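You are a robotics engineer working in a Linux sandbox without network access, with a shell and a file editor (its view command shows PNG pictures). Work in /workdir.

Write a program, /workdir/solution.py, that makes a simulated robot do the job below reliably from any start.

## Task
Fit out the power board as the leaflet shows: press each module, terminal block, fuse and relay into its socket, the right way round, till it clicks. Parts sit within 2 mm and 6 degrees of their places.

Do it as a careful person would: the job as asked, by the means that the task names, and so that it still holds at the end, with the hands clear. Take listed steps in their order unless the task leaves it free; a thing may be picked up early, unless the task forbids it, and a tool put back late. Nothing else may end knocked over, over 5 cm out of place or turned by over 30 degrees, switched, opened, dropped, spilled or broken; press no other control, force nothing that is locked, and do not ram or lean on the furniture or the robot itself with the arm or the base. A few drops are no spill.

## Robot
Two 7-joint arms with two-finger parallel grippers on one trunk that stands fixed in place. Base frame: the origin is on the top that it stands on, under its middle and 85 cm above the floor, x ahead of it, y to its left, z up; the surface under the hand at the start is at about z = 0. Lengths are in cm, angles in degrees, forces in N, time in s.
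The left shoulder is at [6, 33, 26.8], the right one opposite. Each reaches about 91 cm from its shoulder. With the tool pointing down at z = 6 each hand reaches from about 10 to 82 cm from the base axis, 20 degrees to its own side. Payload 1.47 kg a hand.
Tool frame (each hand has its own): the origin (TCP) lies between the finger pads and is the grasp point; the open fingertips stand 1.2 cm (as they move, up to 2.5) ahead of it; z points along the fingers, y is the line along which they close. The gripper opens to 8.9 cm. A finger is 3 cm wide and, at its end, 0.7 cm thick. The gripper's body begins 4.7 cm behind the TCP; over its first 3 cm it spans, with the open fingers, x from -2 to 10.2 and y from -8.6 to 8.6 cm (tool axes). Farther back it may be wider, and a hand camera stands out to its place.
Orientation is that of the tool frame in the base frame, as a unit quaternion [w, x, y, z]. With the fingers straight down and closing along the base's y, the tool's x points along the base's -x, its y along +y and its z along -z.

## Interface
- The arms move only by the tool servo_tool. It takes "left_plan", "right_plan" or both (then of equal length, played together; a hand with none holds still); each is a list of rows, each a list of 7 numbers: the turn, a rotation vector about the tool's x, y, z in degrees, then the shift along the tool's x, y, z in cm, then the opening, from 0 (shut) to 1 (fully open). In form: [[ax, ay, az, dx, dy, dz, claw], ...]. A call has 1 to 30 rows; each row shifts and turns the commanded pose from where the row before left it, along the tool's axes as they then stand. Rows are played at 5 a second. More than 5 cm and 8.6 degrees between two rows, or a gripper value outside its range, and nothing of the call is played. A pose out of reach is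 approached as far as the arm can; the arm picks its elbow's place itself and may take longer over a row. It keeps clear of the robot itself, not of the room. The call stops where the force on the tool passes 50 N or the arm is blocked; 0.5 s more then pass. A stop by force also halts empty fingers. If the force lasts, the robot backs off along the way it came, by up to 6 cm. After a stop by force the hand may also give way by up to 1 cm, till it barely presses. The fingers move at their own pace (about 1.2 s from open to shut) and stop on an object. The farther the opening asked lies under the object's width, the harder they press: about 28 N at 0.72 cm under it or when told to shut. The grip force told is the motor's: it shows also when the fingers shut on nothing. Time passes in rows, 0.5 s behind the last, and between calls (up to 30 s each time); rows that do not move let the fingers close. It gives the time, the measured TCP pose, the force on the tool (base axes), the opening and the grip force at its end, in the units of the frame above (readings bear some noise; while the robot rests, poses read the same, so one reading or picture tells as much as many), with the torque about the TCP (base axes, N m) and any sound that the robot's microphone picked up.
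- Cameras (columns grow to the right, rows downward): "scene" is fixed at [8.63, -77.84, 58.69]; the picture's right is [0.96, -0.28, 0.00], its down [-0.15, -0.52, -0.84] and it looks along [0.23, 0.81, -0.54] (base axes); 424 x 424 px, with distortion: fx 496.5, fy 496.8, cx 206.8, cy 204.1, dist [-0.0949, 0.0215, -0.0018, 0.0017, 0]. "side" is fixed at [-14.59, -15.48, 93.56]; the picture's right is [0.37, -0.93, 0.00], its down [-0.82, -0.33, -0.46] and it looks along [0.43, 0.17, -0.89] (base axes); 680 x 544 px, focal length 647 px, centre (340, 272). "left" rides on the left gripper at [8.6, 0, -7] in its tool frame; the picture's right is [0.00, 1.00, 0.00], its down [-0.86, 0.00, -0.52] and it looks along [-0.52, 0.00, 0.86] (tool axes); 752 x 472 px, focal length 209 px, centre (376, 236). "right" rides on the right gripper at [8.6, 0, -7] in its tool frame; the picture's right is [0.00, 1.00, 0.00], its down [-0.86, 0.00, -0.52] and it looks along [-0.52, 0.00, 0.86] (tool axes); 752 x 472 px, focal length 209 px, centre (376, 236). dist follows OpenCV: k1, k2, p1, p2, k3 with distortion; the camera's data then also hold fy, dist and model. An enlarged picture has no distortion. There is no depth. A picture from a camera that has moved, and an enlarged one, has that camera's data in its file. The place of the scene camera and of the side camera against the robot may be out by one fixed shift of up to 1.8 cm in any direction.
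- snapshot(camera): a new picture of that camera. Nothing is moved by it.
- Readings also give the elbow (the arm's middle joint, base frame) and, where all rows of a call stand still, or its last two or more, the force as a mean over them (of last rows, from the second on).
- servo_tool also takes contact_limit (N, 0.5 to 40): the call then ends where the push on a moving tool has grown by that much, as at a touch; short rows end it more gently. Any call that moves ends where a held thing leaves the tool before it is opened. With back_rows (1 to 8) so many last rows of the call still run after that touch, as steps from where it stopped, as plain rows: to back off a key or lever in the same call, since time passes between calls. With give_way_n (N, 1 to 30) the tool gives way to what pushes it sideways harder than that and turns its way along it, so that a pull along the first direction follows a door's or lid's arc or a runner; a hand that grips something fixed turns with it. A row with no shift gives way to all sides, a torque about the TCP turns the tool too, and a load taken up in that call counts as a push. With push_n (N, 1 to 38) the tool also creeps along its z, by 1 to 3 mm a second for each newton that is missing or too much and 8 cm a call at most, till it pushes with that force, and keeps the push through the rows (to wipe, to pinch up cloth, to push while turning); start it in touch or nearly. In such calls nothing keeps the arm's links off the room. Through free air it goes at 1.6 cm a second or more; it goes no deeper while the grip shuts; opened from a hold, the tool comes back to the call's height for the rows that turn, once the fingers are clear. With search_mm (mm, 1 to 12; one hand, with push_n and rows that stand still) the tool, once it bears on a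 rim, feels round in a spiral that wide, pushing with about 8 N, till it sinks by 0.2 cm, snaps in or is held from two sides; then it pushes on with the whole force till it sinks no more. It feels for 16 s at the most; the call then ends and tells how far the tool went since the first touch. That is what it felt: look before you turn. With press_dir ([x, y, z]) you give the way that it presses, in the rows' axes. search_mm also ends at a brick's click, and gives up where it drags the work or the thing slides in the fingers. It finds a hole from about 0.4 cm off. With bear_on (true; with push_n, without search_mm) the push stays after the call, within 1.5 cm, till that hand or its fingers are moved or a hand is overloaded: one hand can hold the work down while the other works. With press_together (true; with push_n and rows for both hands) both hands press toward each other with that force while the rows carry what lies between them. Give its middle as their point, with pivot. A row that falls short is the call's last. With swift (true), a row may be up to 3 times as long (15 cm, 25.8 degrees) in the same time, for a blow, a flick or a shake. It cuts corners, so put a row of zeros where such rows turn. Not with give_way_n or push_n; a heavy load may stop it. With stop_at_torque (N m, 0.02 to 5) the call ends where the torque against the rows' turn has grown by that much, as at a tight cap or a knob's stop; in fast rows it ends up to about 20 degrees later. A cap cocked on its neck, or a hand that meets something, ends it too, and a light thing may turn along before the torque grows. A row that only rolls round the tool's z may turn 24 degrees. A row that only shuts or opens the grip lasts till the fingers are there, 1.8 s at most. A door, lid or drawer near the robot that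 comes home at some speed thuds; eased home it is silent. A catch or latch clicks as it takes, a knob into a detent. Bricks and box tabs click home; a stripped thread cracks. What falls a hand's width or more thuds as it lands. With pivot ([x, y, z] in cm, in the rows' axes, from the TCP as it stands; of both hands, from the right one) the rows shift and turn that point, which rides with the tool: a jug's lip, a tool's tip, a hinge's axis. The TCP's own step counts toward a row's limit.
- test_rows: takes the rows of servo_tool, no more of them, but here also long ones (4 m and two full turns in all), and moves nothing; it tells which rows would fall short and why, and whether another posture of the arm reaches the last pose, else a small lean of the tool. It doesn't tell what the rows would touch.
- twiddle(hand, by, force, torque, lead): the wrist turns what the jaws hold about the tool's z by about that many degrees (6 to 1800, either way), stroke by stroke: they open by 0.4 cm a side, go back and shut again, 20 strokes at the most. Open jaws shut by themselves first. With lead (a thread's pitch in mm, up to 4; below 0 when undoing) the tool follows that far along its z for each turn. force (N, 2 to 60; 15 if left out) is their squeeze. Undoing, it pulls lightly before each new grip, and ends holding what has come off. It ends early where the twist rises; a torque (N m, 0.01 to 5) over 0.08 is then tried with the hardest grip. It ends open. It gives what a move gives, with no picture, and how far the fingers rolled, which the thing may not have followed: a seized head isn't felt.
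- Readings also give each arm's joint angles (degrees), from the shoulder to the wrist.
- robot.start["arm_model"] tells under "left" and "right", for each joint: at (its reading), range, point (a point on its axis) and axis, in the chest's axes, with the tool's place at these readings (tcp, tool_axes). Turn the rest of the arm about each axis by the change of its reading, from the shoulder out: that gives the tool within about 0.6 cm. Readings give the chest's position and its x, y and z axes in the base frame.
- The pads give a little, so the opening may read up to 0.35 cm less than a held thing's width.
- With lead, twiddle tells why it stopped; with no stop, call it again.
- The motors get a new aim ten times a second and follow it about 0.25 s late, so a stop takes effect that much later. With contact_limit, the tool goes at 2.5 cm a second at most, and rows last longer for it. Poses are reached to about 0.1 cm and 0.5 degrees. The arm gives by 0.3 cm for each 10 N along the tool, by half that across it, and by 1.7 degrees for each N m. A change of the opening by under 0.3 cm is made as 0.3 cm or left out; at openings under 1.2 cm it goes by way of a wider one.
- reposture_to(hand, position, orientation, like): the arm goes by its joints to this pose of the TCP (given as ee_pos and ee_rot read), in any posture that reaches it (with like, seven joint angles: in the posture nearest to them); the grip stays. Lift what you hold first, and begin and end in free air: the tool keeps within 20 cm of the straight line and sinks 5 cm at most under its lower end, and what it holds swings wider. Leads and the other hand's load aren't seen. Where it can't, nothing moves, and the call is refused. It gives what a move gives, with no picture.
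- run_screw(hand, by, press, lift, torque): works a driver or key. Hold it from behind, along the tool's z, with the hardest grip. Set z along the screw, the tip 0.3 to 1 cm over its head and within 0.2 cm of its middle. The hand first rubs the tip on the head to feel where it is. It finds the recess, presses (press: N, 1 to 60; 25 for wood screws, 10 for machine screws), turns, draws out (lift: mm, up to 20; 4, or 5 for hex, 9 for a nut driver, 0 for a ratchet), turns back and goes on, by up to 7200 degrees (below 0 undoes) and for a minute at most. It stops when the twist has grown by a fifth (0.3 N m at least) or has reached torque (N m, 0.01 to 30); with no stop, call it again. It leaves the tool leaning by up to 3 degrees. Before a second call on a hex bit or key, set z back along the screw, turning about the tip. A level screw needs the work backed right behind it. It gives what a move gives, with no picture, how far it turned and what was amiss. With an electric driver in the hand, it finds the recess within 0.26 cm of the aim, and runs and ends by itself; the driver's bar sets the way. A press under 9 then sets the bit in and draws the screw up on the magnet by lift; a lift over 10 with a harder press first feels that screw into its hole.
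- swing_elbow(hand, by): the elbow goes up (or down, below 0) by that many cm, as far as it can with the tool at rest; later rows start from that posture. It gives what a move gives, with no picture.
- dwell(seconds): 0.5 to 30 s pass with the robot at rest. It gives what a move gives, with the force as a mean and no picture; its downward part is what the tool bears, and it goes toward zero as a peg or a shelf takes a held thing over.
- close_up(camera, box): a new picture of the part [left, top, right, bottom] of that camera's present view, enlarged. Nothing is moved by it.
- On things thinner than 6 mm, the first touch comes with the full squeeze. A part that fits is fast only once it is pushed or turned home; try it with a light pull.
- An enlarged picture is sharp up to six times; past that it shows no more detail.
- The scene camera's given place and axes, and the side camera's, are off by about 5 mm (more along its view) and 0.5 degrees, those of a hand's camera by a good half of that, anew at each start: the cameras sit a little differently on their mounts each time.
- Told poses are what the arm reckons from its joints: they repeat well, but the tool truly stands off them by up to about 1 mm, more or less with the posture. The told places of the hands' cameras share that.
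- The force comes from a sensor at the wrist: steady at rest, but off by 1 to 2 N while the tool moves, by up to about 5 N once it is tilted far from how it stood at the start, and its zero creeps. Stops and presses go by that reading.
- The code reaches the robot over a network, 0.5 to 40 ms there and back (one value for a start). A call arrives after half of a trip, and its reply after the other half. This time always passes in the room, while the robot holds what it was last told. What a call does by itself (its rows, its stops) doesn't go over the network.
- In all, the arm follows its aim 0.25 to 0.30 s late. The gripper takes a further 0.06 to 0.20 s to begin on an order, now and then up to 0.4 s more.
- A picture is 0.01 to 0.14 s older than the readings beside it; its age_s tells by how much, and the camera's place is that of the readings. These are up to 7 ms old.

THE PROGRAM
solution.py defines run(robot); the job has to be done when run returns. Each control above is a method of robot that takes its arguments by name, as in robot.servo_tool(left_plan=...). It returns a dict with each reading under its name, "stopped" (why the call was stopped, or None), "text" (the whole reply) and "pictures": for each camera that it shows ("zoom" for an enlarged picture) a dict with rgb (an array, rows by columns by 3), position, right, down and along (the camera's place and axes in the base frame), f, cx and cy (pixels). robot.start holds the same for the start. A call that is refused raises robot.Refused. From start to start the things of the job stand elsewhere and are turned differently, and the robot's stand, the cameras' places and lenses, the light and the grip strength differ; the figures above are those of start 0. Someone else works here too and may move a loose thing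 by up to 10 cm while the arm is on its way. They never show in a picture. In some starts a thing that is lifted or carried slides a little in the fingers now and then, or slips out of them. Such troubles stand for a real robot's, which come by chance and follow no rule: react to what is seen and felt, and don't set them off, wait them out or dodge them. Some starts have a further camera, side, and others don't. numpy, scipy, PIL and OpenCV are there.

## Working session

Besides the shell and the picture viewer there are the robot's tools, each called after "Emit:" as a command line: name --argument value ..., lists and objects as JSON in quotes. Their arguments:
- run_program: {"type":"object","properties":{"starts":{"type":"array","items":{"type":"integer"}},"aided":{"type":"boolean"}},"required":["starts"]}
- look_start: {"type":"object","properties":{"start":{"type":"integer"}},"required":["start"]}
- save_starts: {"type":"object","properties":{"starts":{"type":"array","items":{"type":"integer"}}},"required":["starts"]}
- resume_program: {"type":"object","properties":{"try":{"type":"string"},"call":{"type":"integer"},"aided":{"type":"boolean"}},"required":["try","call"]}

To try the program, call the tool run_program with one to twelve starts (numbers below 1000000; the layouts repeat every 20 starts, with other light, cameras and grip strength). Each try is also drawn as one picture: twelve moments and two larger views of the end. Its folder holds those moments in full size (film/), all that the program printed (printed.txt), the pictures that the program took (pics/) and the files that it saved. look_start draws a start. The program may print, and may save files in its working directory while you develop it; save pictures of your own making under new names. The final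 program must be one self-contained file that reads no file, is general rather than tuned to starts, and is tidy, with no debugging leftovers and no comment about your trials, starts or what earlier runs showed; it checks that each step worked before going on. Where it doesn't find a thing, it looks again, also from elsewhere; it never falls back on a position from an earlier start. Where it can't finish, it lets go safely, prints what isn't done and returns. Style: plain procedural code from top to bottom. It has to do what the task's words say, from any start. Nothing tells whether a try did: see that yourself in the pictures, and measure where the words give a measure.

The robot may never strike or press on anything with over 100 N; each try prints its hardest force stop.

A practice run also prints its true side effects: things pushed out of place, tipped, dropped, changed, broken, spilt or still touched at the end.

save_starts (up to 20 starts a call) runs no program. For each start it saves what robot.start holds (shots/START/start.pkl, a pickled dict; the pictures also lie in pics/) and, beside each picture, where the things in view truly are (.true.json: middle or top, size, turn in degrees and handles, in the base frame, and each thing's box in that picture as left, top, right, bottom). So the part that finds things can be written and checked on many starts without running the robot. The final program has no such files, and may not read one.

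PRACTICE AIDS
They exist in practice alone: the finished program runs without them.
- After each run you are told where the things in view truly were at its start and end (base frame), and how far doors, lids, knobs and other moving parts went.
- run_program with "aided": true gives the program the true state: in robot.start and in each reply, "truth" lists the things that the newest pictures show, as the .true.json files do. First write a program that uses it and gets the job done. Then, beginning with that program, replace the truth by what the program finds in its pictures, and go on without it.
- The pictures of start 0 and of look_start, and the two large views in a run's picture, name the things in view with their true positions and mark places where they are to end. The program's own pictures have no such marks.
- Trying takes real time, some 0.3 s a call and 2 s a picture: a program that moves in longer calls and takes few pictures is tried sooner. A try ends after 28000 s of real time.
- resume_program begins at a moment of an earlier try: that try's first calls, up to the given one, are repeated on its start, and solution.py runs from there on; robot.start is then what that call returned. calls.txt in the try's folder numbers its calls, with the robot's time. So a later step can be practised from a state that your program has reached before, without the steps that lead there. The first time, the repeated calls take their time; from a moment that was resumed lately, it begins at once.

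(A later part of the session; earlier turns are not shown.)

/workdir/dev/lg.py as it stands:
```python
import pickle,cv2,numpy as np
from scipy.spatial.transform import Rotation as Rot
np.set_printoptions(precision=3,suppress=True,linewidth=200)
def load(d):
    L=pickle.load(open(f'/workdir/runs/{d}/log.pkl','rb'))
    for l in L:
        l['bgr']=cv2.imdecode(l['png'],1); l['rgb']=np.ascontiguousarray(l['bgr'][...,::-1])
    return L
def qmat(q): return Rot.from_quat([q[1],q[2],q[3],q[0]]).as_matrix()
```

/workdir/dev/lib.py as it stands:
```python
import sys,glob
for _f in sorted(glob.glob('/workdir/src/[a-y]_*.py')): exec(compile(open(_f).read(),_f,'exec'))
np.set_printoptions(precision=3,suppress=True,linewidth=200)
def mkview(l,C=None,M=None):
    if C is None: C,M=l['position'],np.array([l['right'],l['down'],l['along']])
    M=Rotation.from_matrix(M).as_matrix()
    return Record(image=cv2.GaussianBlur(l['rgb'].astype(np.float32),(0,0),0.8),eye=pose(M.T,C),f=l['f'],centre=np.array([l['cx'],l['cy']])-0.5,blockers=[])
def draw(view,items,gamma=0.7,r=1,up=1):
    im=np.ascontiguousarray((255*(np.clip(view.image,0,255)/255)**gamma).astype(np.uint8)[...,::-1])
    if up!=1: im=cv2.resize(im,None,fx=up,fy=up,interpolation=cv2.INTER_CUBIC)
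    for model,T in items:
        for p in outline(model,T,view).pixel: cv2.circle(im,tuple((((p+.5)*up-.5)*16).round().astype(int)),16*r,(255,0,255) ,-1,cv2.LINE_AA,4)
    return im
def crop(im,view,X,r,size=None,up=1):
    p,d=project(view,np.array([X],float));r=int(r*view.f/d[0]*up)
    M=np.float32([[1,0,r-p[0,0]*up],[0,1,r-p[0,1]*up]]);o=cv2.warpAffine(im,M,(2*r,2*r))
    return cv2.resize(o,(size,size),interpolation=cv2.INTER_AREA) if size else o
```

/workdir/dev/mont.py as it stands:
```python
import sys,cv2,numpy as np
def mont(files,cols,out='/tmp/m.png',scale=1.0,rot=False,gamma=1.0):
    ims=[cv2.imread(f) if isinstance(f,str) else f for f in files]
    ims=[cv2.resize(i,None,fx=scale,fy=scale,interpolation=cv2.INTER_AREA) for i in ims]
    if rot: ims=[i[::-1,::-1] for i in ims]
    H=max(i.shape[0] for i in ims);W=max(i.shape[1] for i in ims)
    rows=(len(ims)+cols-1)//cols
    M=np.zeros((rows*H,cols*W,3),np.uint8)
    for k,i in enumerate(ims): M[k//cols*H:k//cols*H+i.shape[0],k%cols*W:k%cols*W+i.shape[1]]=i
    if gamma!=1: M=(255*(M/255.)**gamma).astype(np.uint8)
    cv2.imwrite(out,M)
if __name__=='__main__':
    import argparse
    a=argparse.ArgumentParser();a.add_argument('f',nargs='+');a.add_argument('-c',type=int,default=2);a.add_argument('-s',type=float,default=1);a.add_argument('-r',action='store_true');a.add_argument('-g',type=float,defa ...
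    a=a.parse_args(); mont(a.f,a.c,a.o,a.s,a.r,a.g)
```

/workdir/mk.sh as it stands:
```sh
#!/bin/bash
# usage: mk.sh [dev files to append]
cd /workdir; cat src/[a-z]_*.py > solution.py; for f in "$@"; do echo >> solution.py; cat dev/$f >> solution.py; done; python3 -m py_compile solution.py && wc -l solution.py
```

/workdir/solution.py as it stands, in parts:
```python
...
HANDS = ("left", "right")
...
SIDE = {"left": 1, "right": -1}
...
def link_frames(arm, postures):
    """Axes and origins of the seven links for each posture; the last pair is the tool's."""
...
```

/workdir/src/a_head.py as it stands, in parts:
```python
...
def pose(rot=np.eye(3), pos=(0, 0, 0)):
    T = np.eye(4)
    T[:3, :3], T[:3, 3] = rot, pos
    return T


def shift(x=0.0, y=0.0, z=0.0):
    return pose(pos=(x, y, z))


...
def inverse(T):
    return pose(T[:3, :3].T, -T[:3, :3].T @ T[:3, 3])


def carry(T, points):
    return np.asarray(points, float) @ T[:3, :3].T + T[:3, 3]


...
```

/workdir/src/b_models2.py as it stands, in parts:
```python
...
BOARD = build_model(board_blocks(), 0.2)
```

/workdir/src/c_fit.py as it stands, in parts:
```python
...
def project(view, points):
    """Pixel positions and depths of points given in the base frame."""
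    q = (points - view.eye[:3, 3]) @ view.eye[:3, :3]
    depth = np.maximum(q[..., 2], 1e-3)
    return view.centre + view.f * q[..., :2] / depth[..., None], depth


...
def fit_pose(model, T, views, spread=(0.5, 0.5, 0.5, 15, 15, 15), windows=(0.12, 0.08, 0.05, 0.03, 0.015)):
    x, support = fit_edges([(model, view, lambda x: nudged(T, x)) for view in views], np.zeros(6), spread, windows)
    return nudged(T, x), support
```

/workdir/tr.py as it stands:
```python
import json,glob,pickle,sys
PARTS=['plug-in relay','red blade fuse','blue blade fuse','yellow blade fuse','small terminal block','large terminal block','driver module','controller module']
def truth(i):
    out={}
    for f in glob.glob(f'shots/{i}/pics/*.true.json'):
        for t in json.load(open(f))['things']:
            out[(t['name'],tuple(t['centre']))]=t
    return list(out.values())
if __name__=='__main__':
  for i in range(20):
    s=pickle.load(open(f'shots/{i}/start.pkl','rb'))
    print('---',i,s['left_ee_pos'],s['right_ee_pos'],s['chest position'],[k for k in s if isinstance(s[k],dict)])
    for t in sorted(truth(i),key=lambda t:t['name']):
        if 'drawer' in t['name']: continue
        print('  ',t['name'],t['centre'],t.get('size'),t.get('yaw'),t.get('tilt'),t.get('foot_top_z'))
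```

View /tmp/m.png

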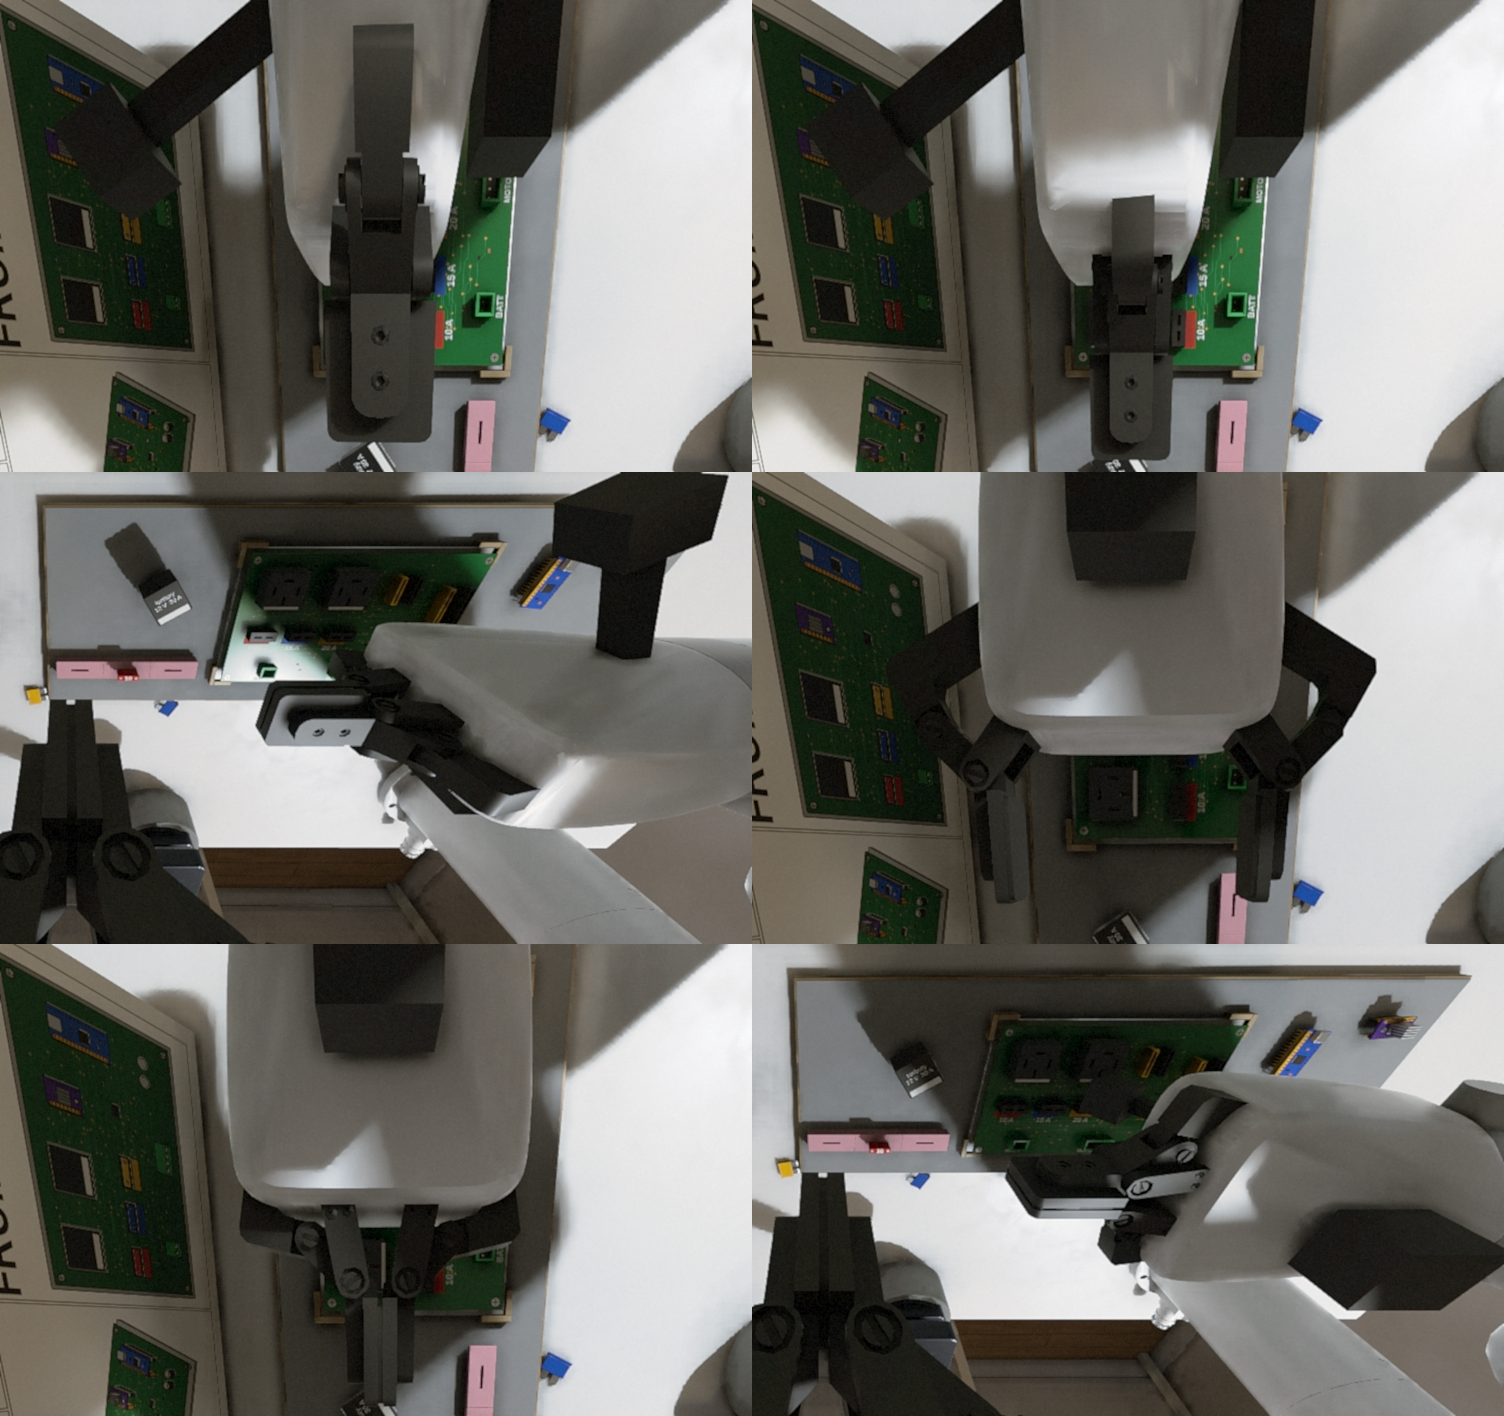

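```bash
cd /workdir/dev; cat ../runs/007_start2/calls.txt | head -8 | cut -c1-200; ls ../runs/007_start2/film; cat > ov.py <<'EOF'
from lib import *
from lg import load
from mont import mont
def tl(st,h):
    q=st[h+'_ee_rot']; return pose(Rotation.from_quat([*q[1:],q[0]]).as_matrix(),st[h+'_ee_pos'])
def grid(im,v,T,axes,r1,r2,step=1):
    a,b=axes
    for i in np.arange(r1[0],r1[1]+.01,step):
        for j in np.arange(r2[0],r2[1]+.01,step):
            p=np.zeros(3);p[a]=i;p[b]=j;q=project(v,carry(T,[p]))[0][0]
            big=(i%5==0 or j%5==0)
            cv2.circle(im,tuple(q.round().astype(int)),2 if (i==0 or j==0) else 1,(0,0,255) if big else (0,255,255),-1)
def wire(im,v,T,lo,hi,col=(0,255,0)):
    c=np.array(list(itertools.product(*zip(lo,hi))),float);p,d=project(v,carry(T,c))
    for i in range(8):
        for j in (1,2,4):
            if not i&j and d[i]>.5 and d[i|j]>.5: cv2.line(im,tuple(p[i].round().astype(int)),tuple(p[i|j].round().astype(int)),col,1,cv2.LINE_AA)
def img(l): return np.ascontiguousarray((255*(l['bgr']/255.)**.6).astype(np.uint8))
EOF
cat > /tmp/a.py <<'EOF'
import sys; sys.path.insert(0,'/workdir/dev')
from ov import *
L=load('007_start2'); out=[]
for i,ax in((2,(0,2)),(7,(1,2)),(8,(1,2)),(9,(1,2))):
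    l=L[i];v=mkview(l);im=img(l);grid(im,v,tl(l['state'],'right'),ax,(-10,10),(-15,3));out.append(im); print(carry(inverse(tl(l['state'],'right')),l['position']))
mont(out,2)
EOF
python3 /tmp/a.py
```

```text
1 1.5 s reposture_to
2 2.8 s reposture_to
3 9.7 s reposture_to
4 10.7 s reposture_to
5 14.4 s reposture_to
6 15.2 s servo_tool
7 17.7 s reposture_to
8 19.7 s servo_tool
00_0s.png
01_15s.png
02_21s.png
03_34s.png
04_41s.png
05_47s.png
06_56s.png
07_65s.png
08_79s.png
09_90s.png
10_96s.png
11_102s.png
[  0.119 -20.98   -0.53 ]
[-21.021  -0.019  -0.408]
[-21.03   -0.009  -0.419]
[-21.04   -0.051  -0.461]
```

View /tmp/m.png

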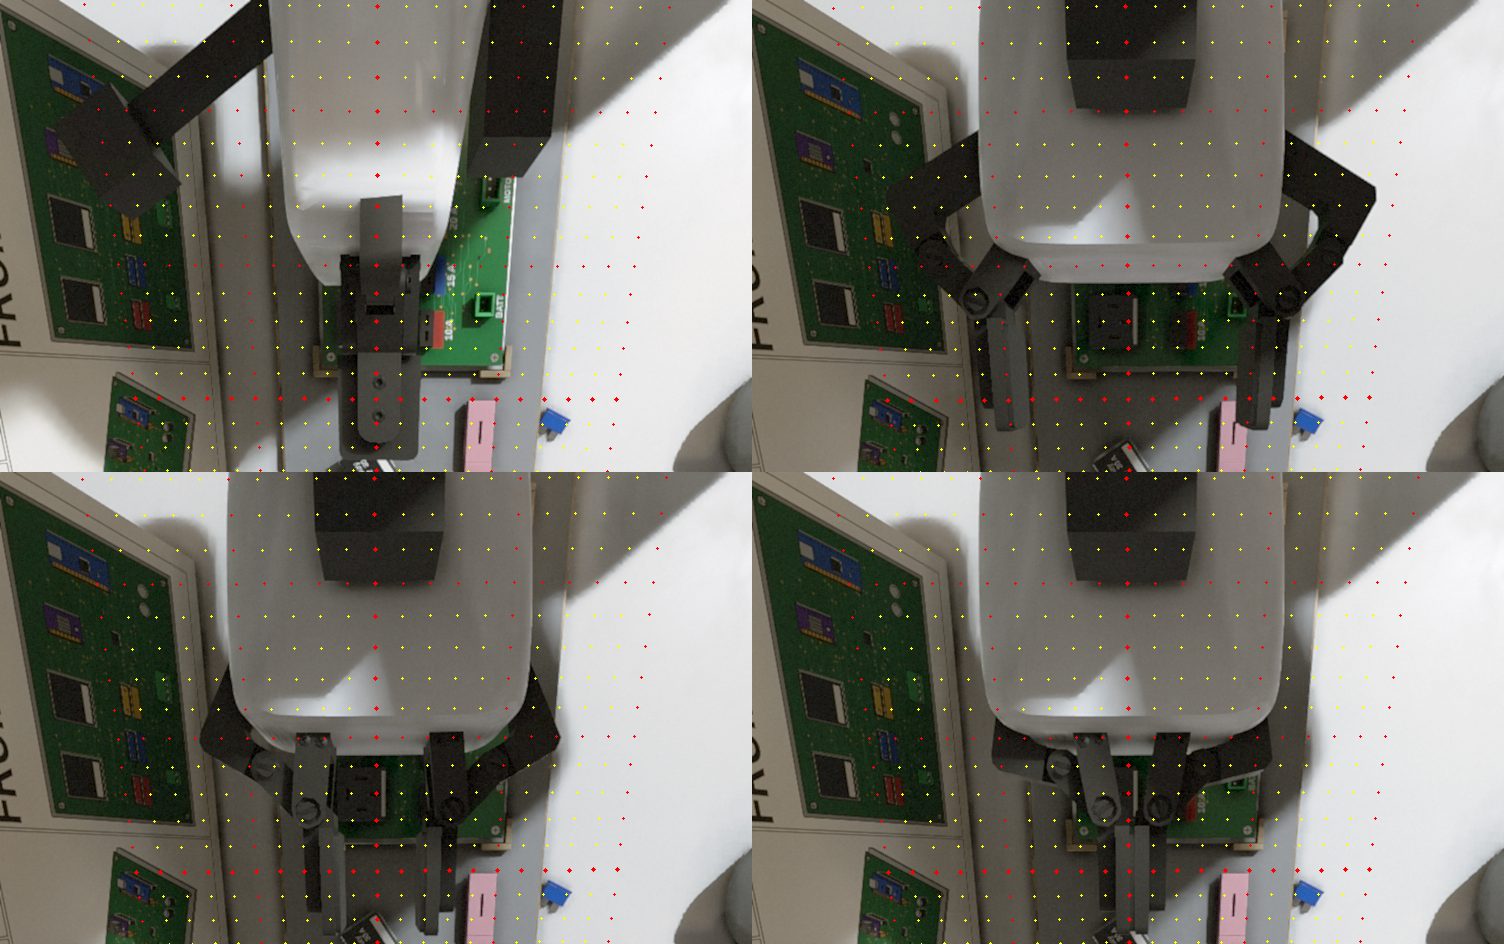

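```bash
cd /workdir/dev; cat > /tmp/a.py <<'EOF'
import sys; sys.path.insert(0,'/workdir/dev')
from ov import *
L=load('007_start2'); out=[]
for i in (15,16,19,17):
    l=L[i];v=mkview(l);im=img(l)
    if i in(16,19): grid(im,v,np.eye(4),(0,2),(-10,14),(0,30),2.5)
    else: grid(im,v,shift(x=4.5),(1,2),(-10,10),(0,30),2.5)
    out.append(im); print(l['position'])
mont(out,2)
EOF
python3 /tmp/a.py
```

```text
[38.23 -0.02 24.54]
[14.08  3.89 16.54]
[13.85 -3.83 16.64]
[ 33.95 -15.97  18.59]
```

View /tmp/m.png

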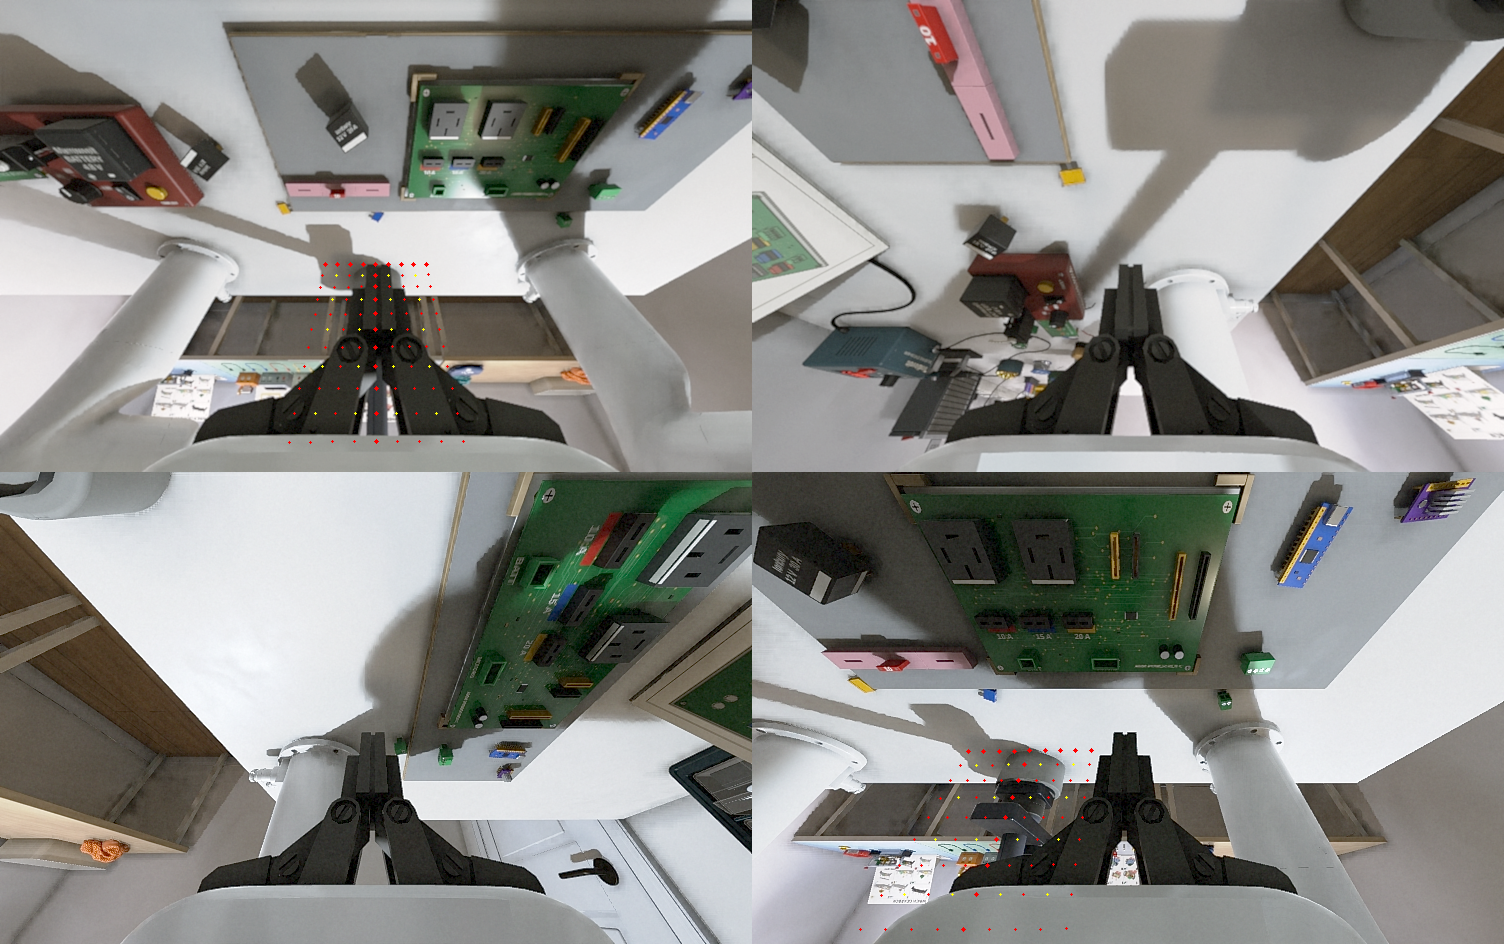

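```bash
cd /workdir/dev; cat > /tmp/a.py <<'EOF'
import sys; sys.path.insert(0,'/workdir/dev')
from ov import *
import pickle
L=load('007_start2'); out=[]
def big(l,X,r,up):
    v=mkview(l); p,d=project(v,np.array([X],float)); R=r*v.f/d[0]; s=230/R
    im=cv2.warpAffine(img(l),np.float32([[s,0,230-s*p[0,0]],[0,s,230-s*p[0,1]]]),(460,460),flags=cv2.INTER_CUBIC)
    v.f*=s; v.centre=(v.centre-p[0])*s+230; return im,v
S=[]
for k in (0,12):
    s=pickle.load(open(f'/workdir/shots/{k}/start.pkl','rb'))
    for c in ('side','right','left'):
        l=dict(s['pictures'][c]); l['bgr']=l['rgb'][...,::-1]; S.append(l)
for l in (S[0],S[1],S[2],S[4],L[17],L[14]):
    im,v=big(l,(4,0,8),14,3)
    wire(im,v,np.eye(4),(-.5,-4.5,0),(8.5,4.5,5)); wire(im,v,np.eye(4),(-4,-2.7,10.5),(12,2.7,11.5),(0,0,255))
    out.append(im)
mont(out,3)
EOF
python3 /tmp/a.py
```

```text
(no output)
```

View /tmp/m.png

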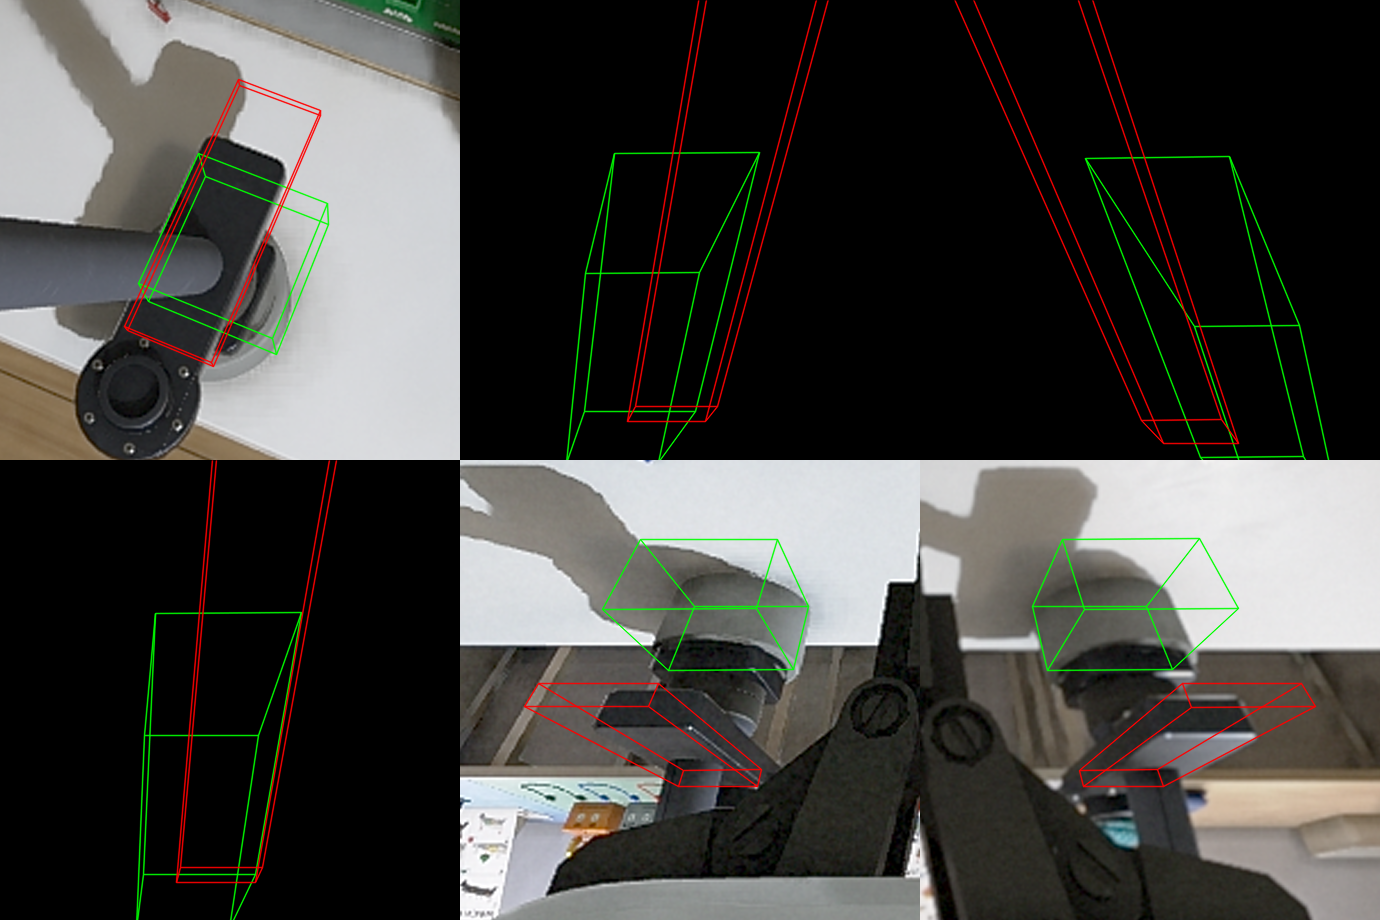

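```bash
cd /workdir/dev
cat > /tmp/a.py <<'EOF'
import sys; sys.path.insert(0,'/workdir/dev')
from ov import *
import pickle
L=load('007_start2'); out=[]
ARMS={h:Record(shoulder=np.array([6,33*SIDE[h],26.8]),signs=np.array([-SIDE[h],1]*4)[:7]) for h in HANDS}
BALLS=[(0,(0,0,-22),5),(0,(0,0,-14),5),(0,(0,0,-6),5.5),(0,(0,0,0),6),(1,(0,6.5,0),6),(1,(0,5,8),5.5),(1,(0,1,15),5),(2,(0,0,-8),5),(2,(-5,0,-14),5),(2,(0,0,0),5.5),(3,(0,-5,0),5.5),(3,(-4,-4,6),5),(3,(-7.75,0,12),4.5),(3,(-7.75,0,19),4.5),(4,(0,2,-8),4.5),(4,(0,4,0),5),(5,(-3,0,0),4.5),(5,(-7.6,0,1),4.5),(5,(-7.6,0,6),4.5)]
def show(l,st,up=1):
    v=mkview(l); im=img(l)
    if 'dist' in l and l['dist'] is not None and np.any(l['dist']): im=cv2.undistort(im,np.array([[l['f'],0,l['cx']],[0,l['f'],l['cy']],[0,0,1]]),np.array(l['dist']))
    for h in HANDS:
        a,o=link_frames(ARMS[h],st[h+'_joint angles'])
        for k,p,r in BALLS:
            q,d=project(v,(a[k][0]@p+o[k][0])[None])
            if d[0]>15: cv2.circle(im,tuple(q[0].round().astype(int)),int(r*v.f/d[0]),[(0,0,255),(0,200,0),(255,0,0),(0,200,255),(255,0,255),(255,255,0)][k],1,cv2.LINE_AA)
    return im
for i in (6,13,24,23): out.append(show(L[i],L[i]['state']))
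mont(out,2)
EOF
python3 /tmp/a.py
```

```text
(no output)
```

View /tmp/m.png

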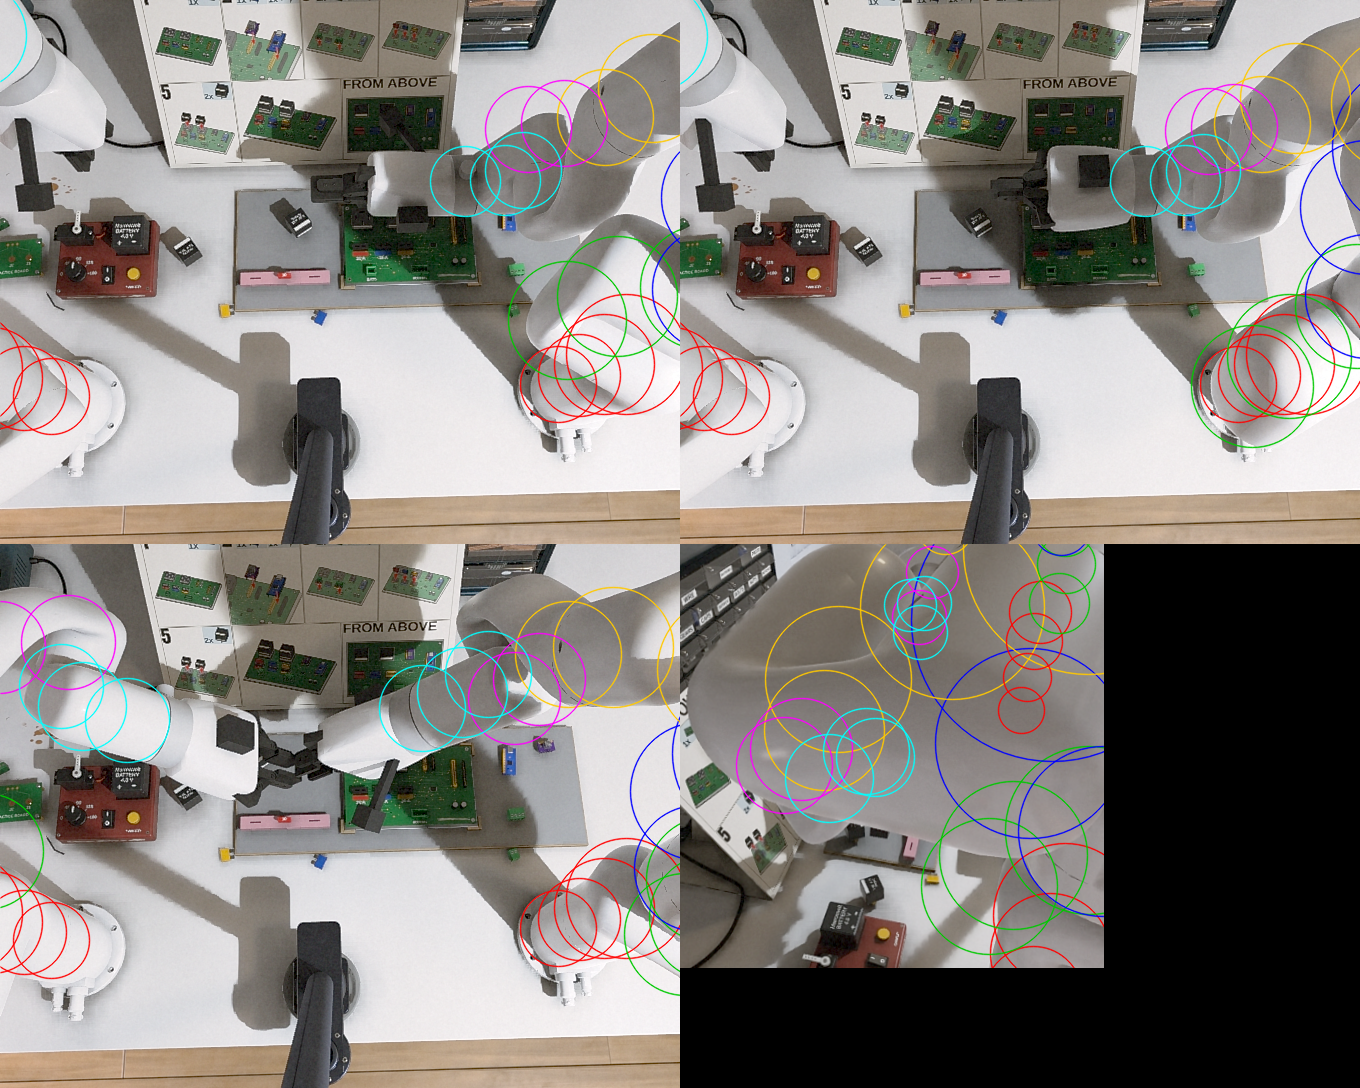

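```bash
cd /workdir/dev; cat > /tmp/a.py <<'EOF'
import sys; sys.path.insert(0,'/workdir/dev')
from ov import *
L=load('007_start2'); out=[]
for i in (11,17):
    l=L[i]; v=mkview(l)
    B,s=fit_pose(BOARD,shift(27.8,-13,2.08),[v],spread=(.5,.5,.5,.5,.5,.5),windows=(.6,.4,.25,.15,.1,.05)); print(B[:3,3],s)
    im=img(l); 
    up=2; im=cv2.resize(im,None,fx=up,fy=up,interpolation=cv2.INTER_CUBIC); v.f*=up; v.centre=(v.centre+.5)*up-.5
    B=B@shift(z=-2.08)
    wire(im,v,B,(-8.5,-24,0),(8.5,24,.9)); wire(im,v,B,(-5.6,11.5,.9),(-4,24.1,1.9),(0,0,255))
    for sx in(1,-1):
        for sy in (1,-1): wire(im,v,B,(sx*4.8,sy*8.1,.9),(sx*6.5,sy*9.8,2.5),(255,0,0))
    out.append(im[60:520] if i==11 else im[0:480])
mont(out,1)
EOF
python3 /tmp/a.py; cd ..; python3 tr.py | grep -i -e grey -e holder -e servo\ t | cut -c1-120| sort | uniq | head; grep -h -o '"name": "[^"]*"' shots/*/pics/*.true.json | sort | uniq -c | sort -rn | grep -v drawer | head -30
```

```text
[ 28.022 -13.32    2.846] 0.3773075295728309
[ 27.903 -12.862   2.373] 0.6591956123104162
   battery holder [64.6, 19.5, 15.4] [6.2, 5.7, 1.6] -88.0 0 [14.6, 16.2]
   battery holder [64.6, 24.5, 15.4] [6.2, 5.7, 1.6] -88.0 0 [14.6, 16.2]
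    160 "name": "plug-in relay"
     80 "name": "yellow blade fuse"
     80 "name": "small terminal block"
     80 "name": "red blade fuse"
     80 "name": "large terminal block"
     80 "name": "driver module"
     80 "name": "controller module"
     80 "name": "blue blade fuse"
     32 "name": "power board leaflet"
     28 "name": "battery holder"
     16 "name": "micro servo"
     16 "name": "breadboard"
     12 "name": "long relay"
      8 "name": "thick tied wire coil"
      8 "name": "small capacitor"
      8 "name": "six-way terminal block"
      4 "name": "relay"
      4 "name": "motor driver board"
      4 "name": "battery pack"
```

View /tmp/m.png

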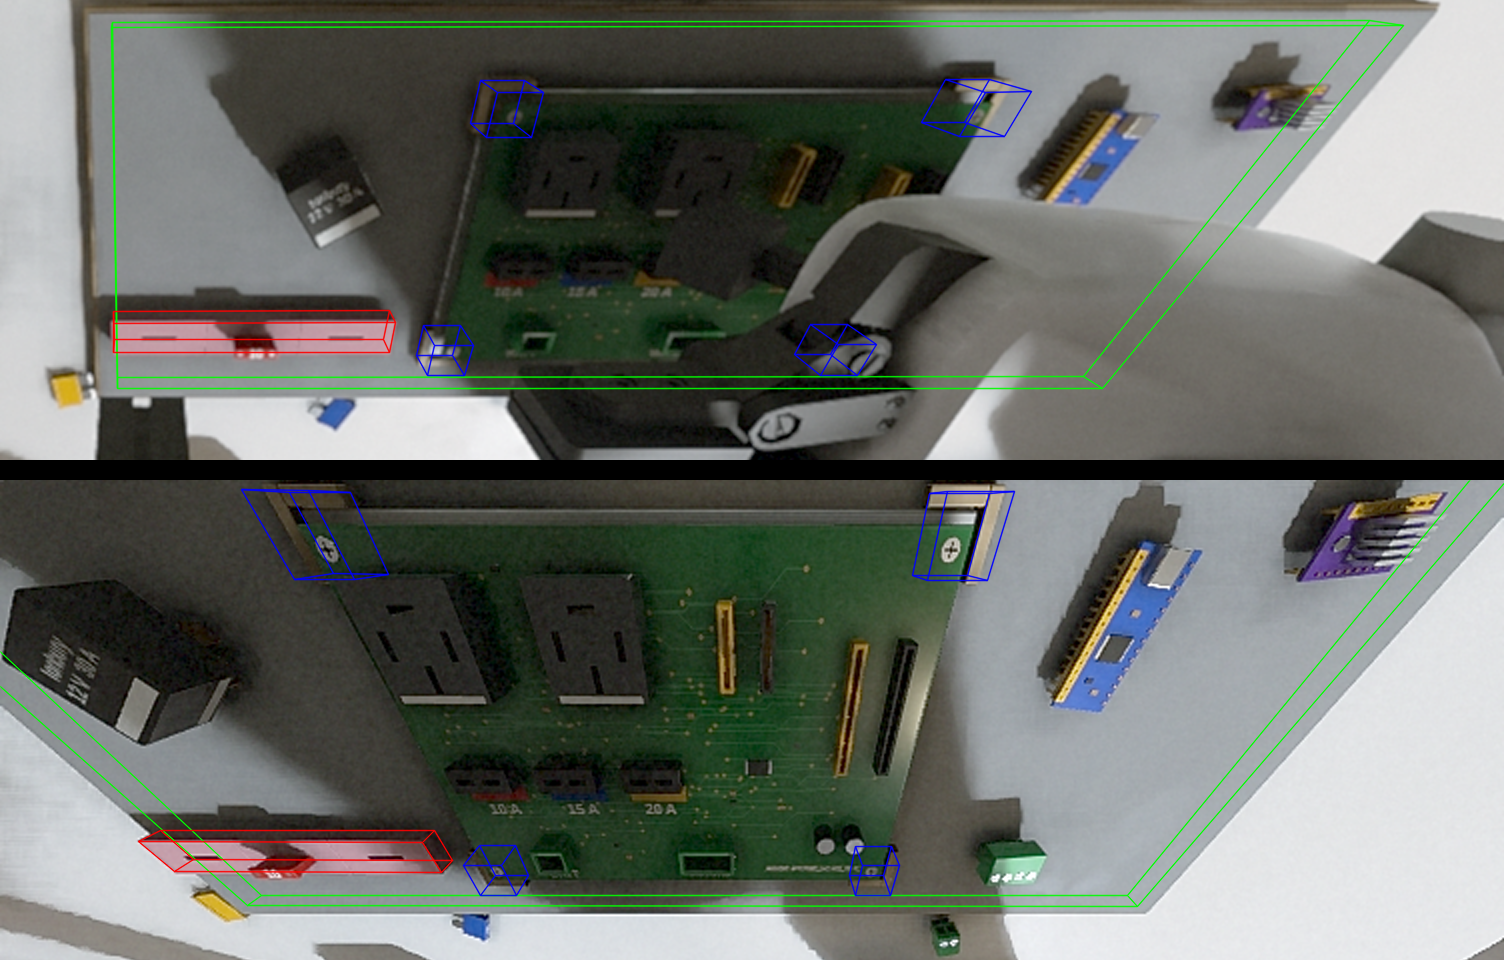

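```bash
cd /workdir/dev; cat > /tmp/a.py <<'EOF'
import sys; sys.path.insert(0,'/workdir/dev')
from ov import *
import pickle
BX={0:(27.8,-3),1:(27.8,-3),2:(27.8,-13),3:(22.8,-3),4:(22.8,-3),5:(27.8,2),6:(27.8,-3),7:(27.8,-3),8:(27.8,-3),9:(27.8,-3),10:(27.8,-3),11:(22.8,2),12:(27.8,2),13:(27.8,-13),14:(27.8,-3),15:(27.8,-3),16:(27.8,-3),17:(27.8,-13),18:(22.8,-8),19:(22.8,-8)}
open('/workdir/dev/boards.py','w').write('BX='+repr(BX)+'\n')
out=[]
for k in range(20):
    s=pickle.load(open(f'/workdir/shots/{k}/start.pkl','rb'))
    l=s['pictures']['side']; v=mkview(l); v.image=l['rgb'].astype(np.float32)
    X,Y=np.meshgrid(np.arange(26,-22,-.25),np.arange(58,-38,-.25),indexing='ij')
    P=np.stack([X+BX[k][0],Y+BX[k][1],X*0+1],-1)
    im=cv2.remap(l['rgb'][...,::-1].copy(),*project(v,P)[0].astype(np.float32).transpose(2,0,1),cv2.INTER_LINEAR)
    im=np.ascontiguousarray((255*(im/255.)**.7).astype(np.uint8))
    f=lambda x,y:(int((58-y)*4),int((26-x)*4))
    cv2.rectangle(im,f(9.1,25),f(-9.1,-25),(0,255,0));cv2.rectangle(im,f(4,50),f(-7,36),(255,0,0));cv2.line(im,f(10.4,21),f(10.4,-21),(0,0,255))
    cv2.putText(im,str(k),(2,14),0,.5,(0,255,255),2);out.append(im)
mont(out,4)
EOF
python3 /tmp/a.py
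```

```text
(no output)
```

View /tmp/m.png

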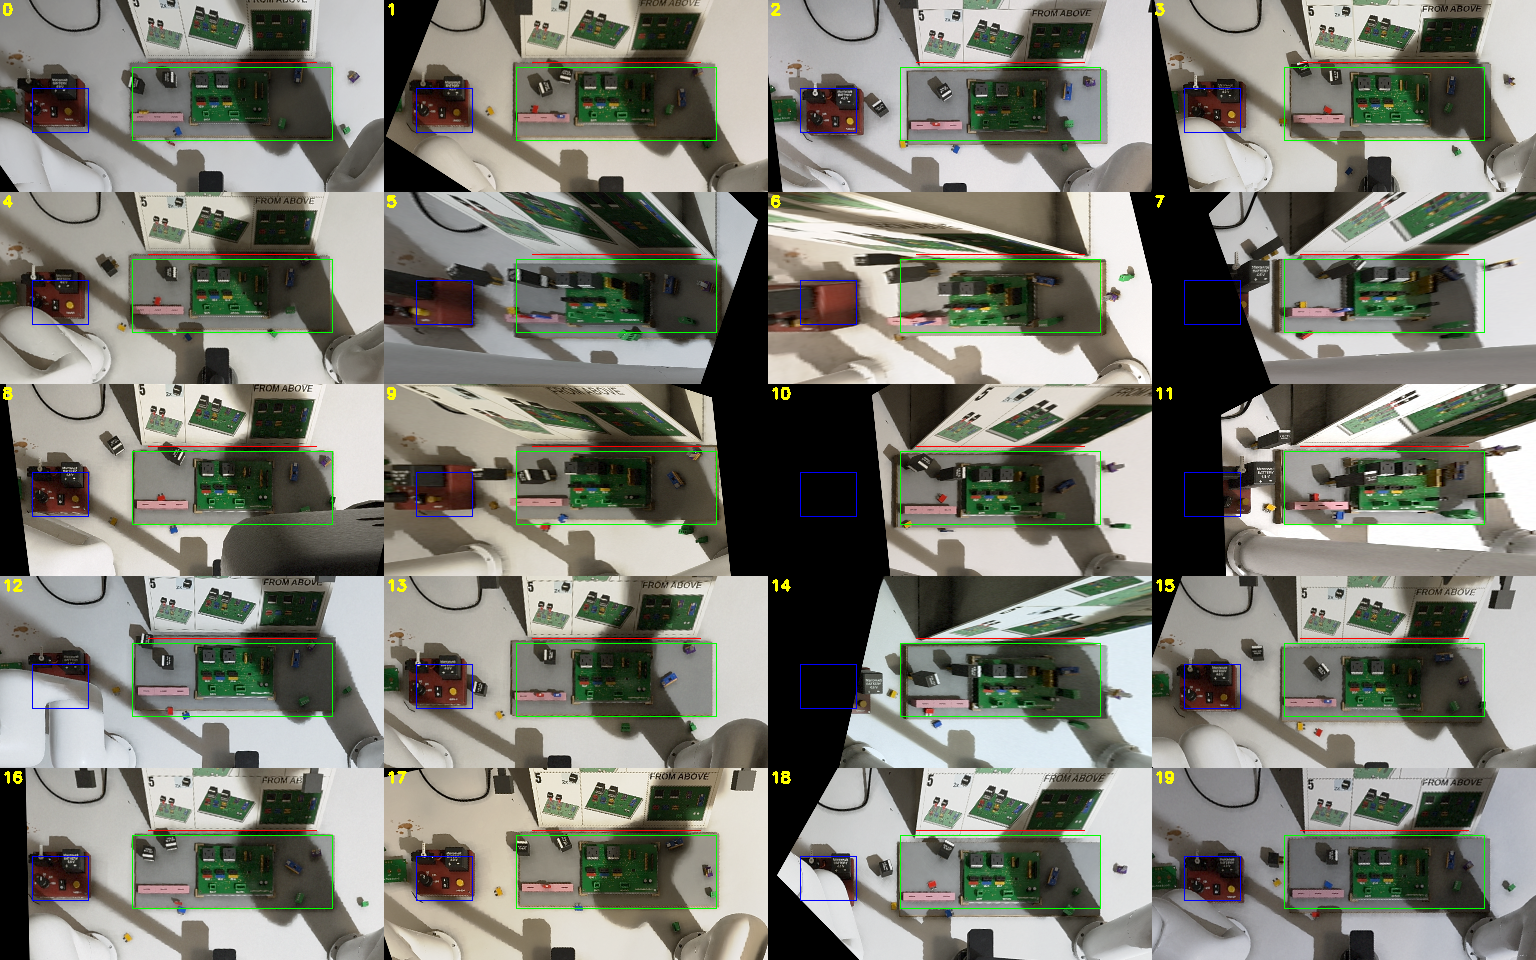

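```bash
cd /workdir; ls runs/007_start2 runs/006_start2; python3 dev/mont.py runs/007_start2/film/0[0-3]*.png -c 2 -g .7
```

```text
runs/006_start2:
calls.txt
film
film.png
log.pkl
pics
printed.txt
solution.py

runs/007_start2:
calls.txt
film
film.png
log.pkl
pics
printed.txt
solution.py
```

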